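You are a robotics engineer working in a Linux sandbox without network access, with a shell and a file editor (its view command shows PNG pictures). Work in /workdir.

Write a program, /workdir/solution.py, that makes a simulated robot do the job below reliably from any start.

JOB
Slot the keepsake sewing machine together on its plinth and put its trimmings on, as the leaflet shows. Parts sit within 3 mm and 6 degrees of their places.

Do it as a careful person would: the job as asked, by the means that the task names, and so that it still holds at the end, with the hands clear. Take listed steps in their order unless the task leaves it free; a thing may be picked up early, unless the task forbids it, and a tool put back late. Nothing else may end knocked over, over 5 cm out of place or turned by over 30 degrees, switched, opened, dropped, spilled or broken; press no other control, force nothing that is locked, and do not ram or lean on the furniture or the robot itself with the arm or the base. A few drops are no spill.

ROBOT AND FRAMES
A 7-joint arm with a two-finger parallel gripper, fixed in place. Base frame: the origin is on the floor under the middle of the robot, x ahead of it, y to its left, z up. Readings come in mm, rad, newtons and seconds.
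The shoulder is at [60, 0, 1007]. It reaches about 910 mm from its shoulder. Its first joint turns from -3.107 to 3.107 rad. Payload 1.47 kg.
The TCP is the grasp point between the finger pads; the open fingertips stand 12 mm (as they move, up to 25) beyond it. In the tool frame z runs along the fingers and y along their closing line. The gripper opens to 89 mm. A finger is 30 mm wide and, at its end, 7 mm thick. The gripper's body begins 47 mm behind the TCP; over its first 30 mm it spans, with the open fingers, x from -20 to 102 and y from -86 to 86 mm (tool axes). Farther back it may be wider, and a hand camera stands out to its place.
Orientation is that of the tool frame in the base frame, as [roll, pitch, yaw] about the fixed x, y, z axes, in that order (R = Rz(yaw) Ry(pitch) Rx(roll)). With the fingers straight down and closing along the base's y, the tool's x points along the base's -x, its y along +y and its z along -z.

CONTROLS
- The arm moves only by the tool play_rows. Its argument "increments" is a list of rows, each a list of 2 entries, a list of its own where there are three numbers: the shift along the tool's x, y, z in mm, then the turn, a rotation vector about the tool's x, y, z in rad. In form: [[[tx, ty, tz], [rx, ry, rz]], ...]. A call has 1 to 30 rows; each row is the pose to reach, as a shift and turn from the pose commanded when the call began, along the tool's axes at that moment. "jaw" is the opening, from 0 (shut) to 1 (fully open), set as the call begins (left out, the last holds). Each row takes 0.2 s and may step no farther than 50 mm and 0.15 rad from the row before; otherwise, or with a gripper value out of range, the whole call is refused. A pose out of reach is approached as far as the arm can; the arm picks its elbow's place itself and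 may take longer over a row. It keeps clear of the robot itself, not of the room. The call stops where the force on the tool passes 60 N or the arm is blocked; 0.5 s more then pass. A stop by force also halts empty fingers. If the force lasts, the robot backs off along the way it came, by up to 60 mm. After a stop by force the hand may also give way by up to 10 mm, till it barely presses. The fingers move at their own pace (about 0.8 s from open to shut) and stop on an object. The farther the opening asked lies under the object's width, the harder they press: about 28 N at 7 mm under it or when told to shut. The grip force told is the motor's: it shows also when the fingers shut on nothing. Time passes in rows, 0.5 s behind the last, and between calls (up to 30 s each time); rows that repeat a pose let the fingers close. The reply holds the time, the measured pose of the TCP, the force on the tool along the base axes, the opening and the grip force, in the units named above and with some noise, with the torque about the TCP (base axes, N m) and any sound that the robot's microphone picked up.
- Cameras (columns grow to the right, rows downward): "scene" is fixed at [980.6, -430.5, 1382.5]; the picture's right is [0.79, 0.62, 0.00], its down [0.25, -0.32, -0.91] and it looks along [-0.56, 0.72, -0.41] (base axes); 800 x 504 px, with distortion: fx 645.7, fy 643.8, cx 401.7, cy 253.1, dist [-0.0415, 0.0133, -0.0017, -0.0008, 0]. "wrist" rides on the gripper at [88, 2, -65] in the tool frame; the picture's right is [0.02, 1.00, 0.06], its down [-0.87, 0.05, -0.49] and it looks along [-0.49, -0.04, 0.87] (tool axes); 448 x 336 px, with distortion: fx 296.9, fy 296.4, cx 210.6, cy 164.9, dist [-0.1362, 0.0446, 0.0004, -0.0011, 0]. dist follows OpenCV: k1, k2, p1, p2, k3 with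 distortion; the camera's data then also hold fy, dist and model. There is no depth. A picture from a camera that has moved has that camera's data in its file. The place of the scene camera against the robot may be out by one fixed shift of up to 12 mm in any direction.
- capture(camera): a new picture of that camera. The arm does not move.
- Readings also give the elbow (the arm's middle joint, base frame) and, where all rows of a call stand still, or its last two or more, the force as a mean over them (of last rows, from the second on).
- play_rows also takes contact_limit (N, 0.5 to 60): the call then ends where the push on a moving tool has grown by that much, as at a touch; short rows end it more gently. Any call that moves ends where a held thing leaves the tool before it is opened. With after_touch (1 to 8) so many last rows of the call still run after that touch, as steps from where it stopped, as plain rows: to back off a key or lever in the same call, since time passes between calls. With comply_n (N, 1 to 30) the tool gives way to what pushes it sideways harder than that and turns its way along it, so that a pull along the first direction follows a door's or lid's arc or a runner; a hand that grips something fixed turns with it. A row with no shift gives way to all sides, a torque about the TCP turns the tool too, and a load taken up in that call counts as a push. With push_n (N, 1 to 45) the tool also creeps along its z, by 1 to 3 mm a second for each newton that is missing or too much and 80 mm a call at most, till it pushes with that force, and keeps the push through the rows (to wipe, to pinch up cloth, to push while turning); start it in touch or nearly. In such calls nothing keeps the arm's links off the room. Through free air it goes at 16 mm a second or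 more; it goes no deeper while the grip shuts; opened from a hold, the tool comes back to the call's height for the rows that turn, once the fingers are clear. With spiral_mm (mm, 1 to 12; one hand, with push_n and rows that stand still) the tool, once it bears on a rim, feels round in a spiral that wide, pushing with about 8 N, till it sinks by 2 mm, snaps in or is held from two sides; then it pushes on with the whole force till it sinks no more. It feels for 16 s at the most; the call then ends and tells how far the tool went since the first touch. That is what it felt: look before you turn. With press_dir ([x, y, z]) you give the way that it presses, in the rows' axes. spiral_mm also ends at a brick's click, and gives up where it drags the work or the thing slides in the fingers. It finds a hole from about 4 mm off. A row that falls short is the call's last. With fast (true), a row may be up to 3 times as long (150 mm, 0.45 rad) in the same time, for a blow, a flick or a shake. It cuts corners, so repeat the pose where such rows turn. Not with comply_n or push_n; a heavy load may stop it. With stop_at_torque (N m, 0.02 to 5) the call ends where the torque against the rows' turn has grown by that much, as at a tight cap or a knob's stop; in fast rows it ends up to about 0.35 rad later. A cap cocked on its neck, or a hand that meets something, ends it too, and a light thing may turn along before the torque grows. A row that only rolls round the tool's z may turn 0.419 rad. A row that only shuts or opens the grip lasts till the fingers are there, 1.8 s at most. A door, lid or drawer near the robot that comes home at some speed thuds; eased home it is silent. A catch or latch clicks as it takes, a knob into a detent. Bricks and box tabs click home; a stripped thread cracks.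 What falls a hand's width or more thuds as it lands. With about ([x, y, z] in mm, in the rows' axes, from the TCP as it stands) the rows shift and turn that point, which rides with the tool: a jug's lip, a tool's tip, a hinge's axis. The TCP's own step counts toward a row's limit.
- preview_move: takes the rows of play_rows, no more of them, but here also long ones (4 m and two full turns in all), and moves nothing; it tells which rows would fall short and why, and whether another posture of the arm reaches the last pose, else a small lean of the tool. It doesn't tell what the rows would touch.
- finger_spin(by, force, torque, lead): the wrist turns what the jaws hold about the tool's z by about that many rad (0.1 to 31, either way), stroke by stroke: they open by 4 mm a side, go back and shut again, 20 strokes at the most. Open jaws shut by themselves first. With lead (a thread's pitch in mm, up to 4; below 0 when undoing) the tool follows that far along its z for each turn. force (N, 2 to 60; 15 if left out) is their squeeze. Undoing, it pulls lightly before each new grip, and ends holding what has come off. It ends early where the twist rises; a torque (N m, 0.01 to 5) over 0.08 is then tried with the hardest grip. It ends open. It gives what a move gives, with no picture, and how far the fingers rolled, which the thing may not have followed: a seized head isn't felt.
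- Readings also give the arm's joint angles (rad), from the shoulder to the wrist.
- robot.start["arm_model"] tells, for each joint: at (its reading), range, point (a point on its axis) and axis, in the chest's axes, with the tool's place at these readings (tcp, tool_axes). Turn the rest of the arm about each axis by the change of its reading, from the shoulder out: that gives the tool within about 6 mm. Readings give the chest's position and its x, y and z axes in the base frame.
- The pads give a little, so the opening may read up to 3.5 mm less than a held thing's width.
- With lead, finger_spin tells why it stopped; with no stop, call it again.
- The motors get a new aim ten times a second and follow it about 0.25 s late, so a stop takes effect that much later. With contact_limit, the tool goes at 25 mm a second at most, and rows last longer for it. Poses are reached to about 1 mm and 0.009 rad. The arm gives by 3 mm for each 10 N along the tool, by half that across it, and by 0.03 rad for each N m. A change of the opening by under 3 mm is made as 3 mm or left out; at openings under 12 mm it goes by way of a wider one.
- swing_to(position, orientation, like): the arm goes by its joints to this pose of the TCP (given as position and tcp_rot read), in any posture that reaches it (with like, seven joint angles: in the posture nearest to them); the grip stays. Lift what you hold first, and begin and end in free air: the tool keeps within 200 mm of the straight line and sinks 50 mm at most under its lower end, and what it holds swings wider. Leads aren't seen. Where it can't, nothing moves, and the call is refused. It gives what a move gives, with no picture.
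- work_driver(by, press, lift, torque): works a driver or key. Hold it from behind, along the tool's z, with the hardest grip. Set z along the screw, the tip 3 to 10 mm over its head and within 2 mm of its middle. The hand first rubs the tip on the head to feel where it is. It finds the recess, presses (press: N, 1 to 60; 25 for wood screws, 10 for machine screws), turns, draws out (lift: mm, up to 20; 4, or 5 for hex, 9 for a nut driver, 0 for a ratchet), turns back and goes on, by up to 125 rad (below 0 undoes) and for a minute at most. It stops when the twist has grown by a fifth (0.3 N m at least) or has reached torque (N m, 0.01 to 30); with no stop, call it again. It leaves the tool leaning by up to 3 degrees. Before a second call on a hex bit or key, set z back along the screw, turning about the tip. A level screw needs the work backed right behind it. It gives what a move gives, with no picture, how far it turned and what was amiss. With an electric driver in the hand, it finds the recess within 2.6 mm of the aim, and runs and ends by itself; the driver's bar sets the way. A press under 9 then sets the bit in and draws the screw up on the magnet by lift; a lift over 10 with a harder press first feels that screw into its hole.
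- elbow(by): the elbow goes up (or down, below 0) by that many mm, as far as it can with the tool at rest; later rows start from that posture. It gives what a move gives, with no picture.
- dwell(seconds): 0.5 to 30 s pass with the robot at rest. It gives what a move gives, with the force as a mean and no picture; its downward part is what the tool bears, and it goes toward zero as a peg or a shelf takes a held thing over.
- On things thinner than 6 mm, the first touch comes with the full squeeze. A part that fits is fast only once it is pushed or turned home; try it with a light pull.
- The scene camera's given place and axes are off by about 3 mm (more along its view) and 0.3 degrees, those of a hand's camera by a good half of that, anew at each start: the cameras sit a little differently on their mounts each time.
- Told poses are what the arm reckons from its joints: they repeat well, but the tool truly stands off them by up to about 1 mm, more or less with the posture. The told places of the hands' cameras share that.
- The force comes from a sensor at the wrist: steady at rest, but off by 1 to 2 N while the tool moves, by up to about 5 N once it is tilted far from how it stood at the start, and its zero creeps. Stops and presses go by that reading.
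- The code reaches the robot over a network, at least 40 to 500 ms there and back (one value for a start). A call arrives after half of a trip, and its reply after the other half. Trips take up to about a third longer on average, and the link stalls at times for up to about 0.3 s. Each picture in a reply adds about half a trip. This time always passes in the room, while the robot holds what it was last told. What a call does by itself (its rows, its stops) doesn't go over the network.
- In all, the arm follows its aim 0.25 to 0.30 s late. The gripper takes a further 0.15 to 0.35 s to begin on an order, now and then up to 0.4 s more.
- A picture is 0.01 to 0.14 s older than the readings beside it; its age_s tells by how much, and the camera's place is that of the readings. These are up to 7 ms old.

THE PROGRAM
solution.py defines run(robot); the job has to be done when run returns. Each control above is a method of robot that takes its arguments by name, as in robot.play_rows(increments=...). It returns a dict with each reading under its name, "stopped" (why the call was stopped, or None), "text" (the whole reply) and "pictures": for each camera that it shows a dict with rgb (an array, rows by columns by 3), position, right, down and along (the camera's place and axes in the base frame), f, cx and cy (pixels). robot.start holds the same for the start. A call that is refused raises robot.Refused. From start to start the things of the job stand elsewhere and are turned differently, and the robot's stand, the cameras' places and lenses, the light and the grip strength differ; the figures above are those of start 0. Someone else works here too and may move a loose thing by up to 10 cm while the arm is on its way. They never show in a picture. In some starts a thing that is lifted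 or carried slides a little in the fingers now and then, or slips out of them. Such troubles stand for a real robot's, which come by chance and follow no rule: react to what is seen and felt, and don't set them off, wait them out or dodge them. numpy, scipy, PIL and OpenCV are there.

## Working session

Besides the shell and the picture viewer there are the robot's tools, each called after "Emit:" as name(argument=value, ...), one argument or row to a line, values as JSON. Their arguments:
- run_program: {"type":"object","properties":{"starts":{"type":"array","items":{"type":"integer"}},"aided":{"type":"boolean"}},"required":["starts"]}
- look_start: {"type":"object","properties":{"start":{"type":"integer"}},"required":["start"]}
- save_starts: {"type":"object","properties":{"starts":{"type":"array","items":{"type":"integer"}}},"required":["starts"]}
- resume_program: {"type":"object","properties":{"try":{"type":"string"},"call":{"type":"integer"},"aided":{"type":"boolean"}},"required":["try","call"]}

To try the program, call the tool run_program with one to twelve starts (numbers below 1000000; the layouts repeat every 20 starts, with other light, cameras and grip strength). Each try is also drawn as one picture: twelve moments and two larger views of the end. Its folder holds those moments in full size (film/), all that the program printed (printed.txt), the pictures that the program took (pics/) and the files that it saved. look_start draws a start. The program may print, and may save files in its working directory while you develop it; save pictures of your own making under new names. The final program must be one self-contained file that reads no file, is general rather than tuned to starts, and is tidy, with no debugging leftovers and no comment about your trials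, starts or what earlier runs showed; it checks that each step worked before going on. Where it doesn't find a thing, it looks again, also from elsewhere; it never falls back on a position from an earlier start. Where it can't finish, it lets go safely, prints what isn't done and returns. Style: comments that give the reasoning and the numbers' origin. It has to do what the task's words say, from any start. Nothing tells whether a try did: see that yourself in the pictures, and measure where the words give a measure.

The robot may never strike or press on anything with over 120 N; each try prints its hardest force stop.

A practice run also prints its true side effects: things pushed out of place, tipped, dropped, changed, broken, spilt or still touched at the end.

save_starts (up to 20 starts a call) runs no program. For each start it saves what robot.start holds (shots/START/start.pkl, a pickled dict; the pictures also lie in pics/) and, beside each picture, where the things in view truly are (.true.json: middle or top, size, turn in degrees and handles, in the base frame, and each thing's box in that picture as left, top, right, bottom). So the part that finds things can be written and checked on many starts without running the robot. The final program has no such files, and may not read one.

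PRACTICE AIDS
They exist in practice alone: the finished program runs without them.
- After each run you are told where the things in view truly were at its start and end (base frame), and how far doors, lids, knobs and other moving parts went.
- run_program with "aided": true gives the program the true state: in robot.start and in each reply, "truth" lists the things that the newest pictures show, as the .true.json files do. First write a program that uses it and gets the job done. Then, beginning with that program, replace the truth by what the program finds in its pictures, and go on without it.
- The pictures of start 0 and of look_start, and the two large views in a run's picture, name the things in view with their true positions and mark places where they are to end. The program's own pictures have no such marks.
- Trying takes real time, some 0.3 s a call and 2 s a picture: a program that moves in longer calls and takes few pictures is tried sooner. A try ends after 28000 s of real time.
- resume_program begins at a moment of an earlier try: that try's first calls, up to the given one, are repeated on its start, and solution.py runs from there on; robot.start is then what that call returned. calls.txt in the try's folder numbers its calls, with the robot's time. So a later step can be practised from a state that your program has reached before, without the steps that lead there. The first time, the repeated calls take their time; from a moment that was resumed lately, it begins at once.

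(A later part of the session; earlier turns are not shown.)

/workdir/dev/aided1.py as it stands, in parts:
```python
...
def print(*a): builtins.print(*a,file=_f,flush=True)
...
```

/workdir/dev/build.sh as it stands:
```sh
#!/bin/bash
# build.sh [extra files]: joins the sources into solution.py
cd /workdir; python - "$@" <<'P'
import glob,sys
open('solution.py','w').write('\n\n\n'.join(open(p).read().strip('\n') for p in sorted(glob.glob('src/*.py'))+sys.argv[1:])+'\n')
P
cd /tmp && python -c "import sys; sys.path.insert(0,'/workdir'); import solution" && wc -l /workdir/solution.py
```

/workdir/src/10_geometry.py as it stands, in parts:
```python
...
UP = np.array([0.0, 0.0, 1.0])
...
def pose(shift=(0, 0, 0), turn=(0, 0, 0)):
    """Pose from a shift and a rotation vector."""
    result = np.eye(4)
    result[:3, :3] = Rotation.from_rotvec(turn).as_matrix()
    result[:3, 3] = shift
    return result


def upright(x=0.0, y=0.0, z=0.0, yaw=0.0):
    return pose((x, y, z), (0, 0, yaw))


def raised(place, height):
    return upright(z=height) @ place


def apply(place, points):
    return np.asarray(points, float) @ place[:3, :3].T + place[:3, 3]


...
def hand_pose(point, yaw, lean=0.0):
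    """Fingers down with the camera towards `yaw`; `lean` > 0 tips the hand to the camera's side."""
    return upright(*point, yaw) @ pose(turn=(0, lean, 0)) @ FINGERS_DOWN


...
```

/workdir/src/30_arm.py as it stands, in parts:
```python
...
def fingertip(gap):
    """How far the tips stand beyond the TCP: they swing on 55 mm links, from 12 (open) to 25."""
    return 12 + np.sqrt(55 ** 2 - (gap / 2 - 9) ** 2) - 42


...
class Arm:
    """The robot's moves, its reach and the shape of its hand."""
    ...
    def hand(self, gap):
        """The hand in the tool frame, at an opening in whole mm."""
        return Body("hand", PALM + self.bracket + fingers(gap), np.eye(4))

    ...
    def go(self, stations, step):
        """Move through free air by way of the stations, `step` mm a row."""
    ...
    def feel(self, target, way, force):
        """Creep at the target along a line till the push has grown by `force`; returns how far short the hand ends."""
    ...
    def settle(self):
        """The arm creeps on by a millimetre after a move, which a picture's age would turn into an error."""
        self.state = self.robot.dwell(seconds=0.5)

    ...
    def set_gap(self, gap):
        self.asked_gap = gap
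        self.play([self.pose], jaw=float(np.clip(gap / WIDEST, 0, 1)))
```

```bash
cd /workdir && sed -n '/== spool deck/,/== yellow/p' runs/020_start94/dbg.txt | tail -32 | cut -c1-150; for r in runs/*_start54 runs/*_start114 runs/*_start134 runs/*_start14 runs/*_start34; do echo $r; [ -f $r/dbg.txt ] && sed -n '/== spool deck/,/== yellow/p' $r/dbg.txt | grep "press\|sits\|SETB" | cut -c1-130 | tail -4; done
```

```text
  [e294 p246] track heart sign True 0.56 err[-0.4 -0.1 -0.7] t0/0
  [e295 p246] track rest True 0.6 err[-0.  -0.3 -1.8] t0/0
  [e287 p246] take_stock lost: spool deck (64s)
  [e297 p249] identify spool deck [504. 341. 759.] 0.60 [0.25, 0.11, 0.03, 0.6] err[ -0.8  -0.4 -17.9] t179/0 (27s)
  [e296 p249] hunt spool deck err[ -0.8  -0.4 -17.9] t179/0 (47s)
  [e298 p249] transfer spool deck -> plinth None
  [e299 p249] transfer spool deck -> table None
  [e300 p249] transfer spool deck -> table None
  [e301 p249] transfer spool deck -> table None
  [e302 p249] transfer spool deck -> table None
  [e303 p249] transfer spool deck -> table cost 5.9 w52 open58 lean 0.32 room 2.4 (14s)
  [e305 p251] track spool deck True 0.71 err[  2.3   0.3 -20. ] t179/0
  [e304 p251] pick gap 50.0 (26s)
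  [e306 p253] check_hold  [0.51, 0.51] [ 0.1 -0.  -1.7  0.3] err[ -7.1   6.9 -16.7] t142/38
  [e307 p255] check_hold  [0.51, 0.51] [-0.  -0.  -1.7  0.2] err[ -7.5   7.1 -16.8] t142/38
     press -2.7 (-2.7, [0, 0, 2])
  [e309 p258] identify spool deck [380. 315. 759.] 0.67 [0.51, 0.51, 0.08, 0.67] err[-1.3 -0.8  1. ] t2/0
  [e308 p258] hunt spool deck err[-1.3 -0.8 -0.9] t0/0 (9s)
  [e310 p258] transfer spool deck -> plinth cost 0.0 w33 open43 lean 0.00 room 4.0
  [e312 p260] track spool deck True 0.56 err[ 0.2 -1.3 -1.8] t0/0
  [e311 p260] pick gap 31.2 (11s)
  [e313 p262] check_hold  [0.43, 0.46] [-1.8 -0.1  1.4 -1.6] err[ 1.   0.3 -2.1] t0/0
  [e314 p262] track_machine True 0.61 [ 0.2 -0.3  0.4  0.1] err[ 0.1 -0.3 -0.1] t0/0
  [e315 p264] check_hold  [0.48, 0.51] [-2.2 -0.3  2.1 -1.7] err[ 0.6  0.2 -2.6] t0/0
  [e316 p264] track_machine True 0.6 [-0.1  0.2 -0.3 -0. ] err[-0.1 -0.2 -0.5] t0/0
     press 2.0 (2.5, [0, 0, 0]) (2.0, [0, 1, 0])
  [e317 p266] check_hold  [0.54, 0.54] [-1.  -0.2  0.5 -0.1] err[ 1.6  0.2 -2.7] t0/1
  [e318 p266] track_machine True 0.62 [ 0.2 -0.1  0.1 -0.1] err[ 0.1 -0.3 -0.4] t0/0
     press 2.0 (3.9, [0, 0, -1]) (1.7, [0, 0, 0]) (2.2, [0, 0, 0])
  [e320 p268] track_machine True 0.52 [-0.5  0.  -0.2  0. ] err[-0.3 -0.3 -0.6] t0/0
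  [e319 p268] sits True 0.6 [ 2.1 -0.1  0.3  0.1 -1.2 -0. ] err[ 0.4 -0.1 -4.6] t0/0
== yellow spool t=1772 real=2378 [ 0.3  0.4  0.4  1.8 -0.2  1.  -2.3]
runs/016_start54
  SETBACK TEST DROP at 0.77 z=894 gap 0.0
     press -1.4 (-1.5, [1, -1, 1])
     press -0.1 (2.8, [0, 0, 0]) (-0.2, [0, 0, 1])
  [e101 p94] sits True 0.59 [ 0.3 -0.   0.3  0.  -0.5 -0. ] err[-0.3  0.3 -0.4] t0/0
runs/026_start114
     press -0.3 (-0.2, [0, 0, 0])
  [e44 p52] sits True 0.6 [ 0.3 -0.   0.1  0.1 -0.1  0.1] err[ 0.1  0.4 -0.2] t0/0
runs/034_start134
     press -0.7 (-0.7, [0, 0, 1])
  [e44 p53] sits True 0.69 [ 0.3  0.  -0.1  0.1  0.4  0. ] err[ 0.4 -0.1  0.7] t0/0
runs/013_start14
  [e144 p134] sits True 0.63 [ 0.3 -0.1  0.4 -0.  -0.   0.1] err[ 0.1 -0.3 -0.7] t0/0
runs/009_start34
```

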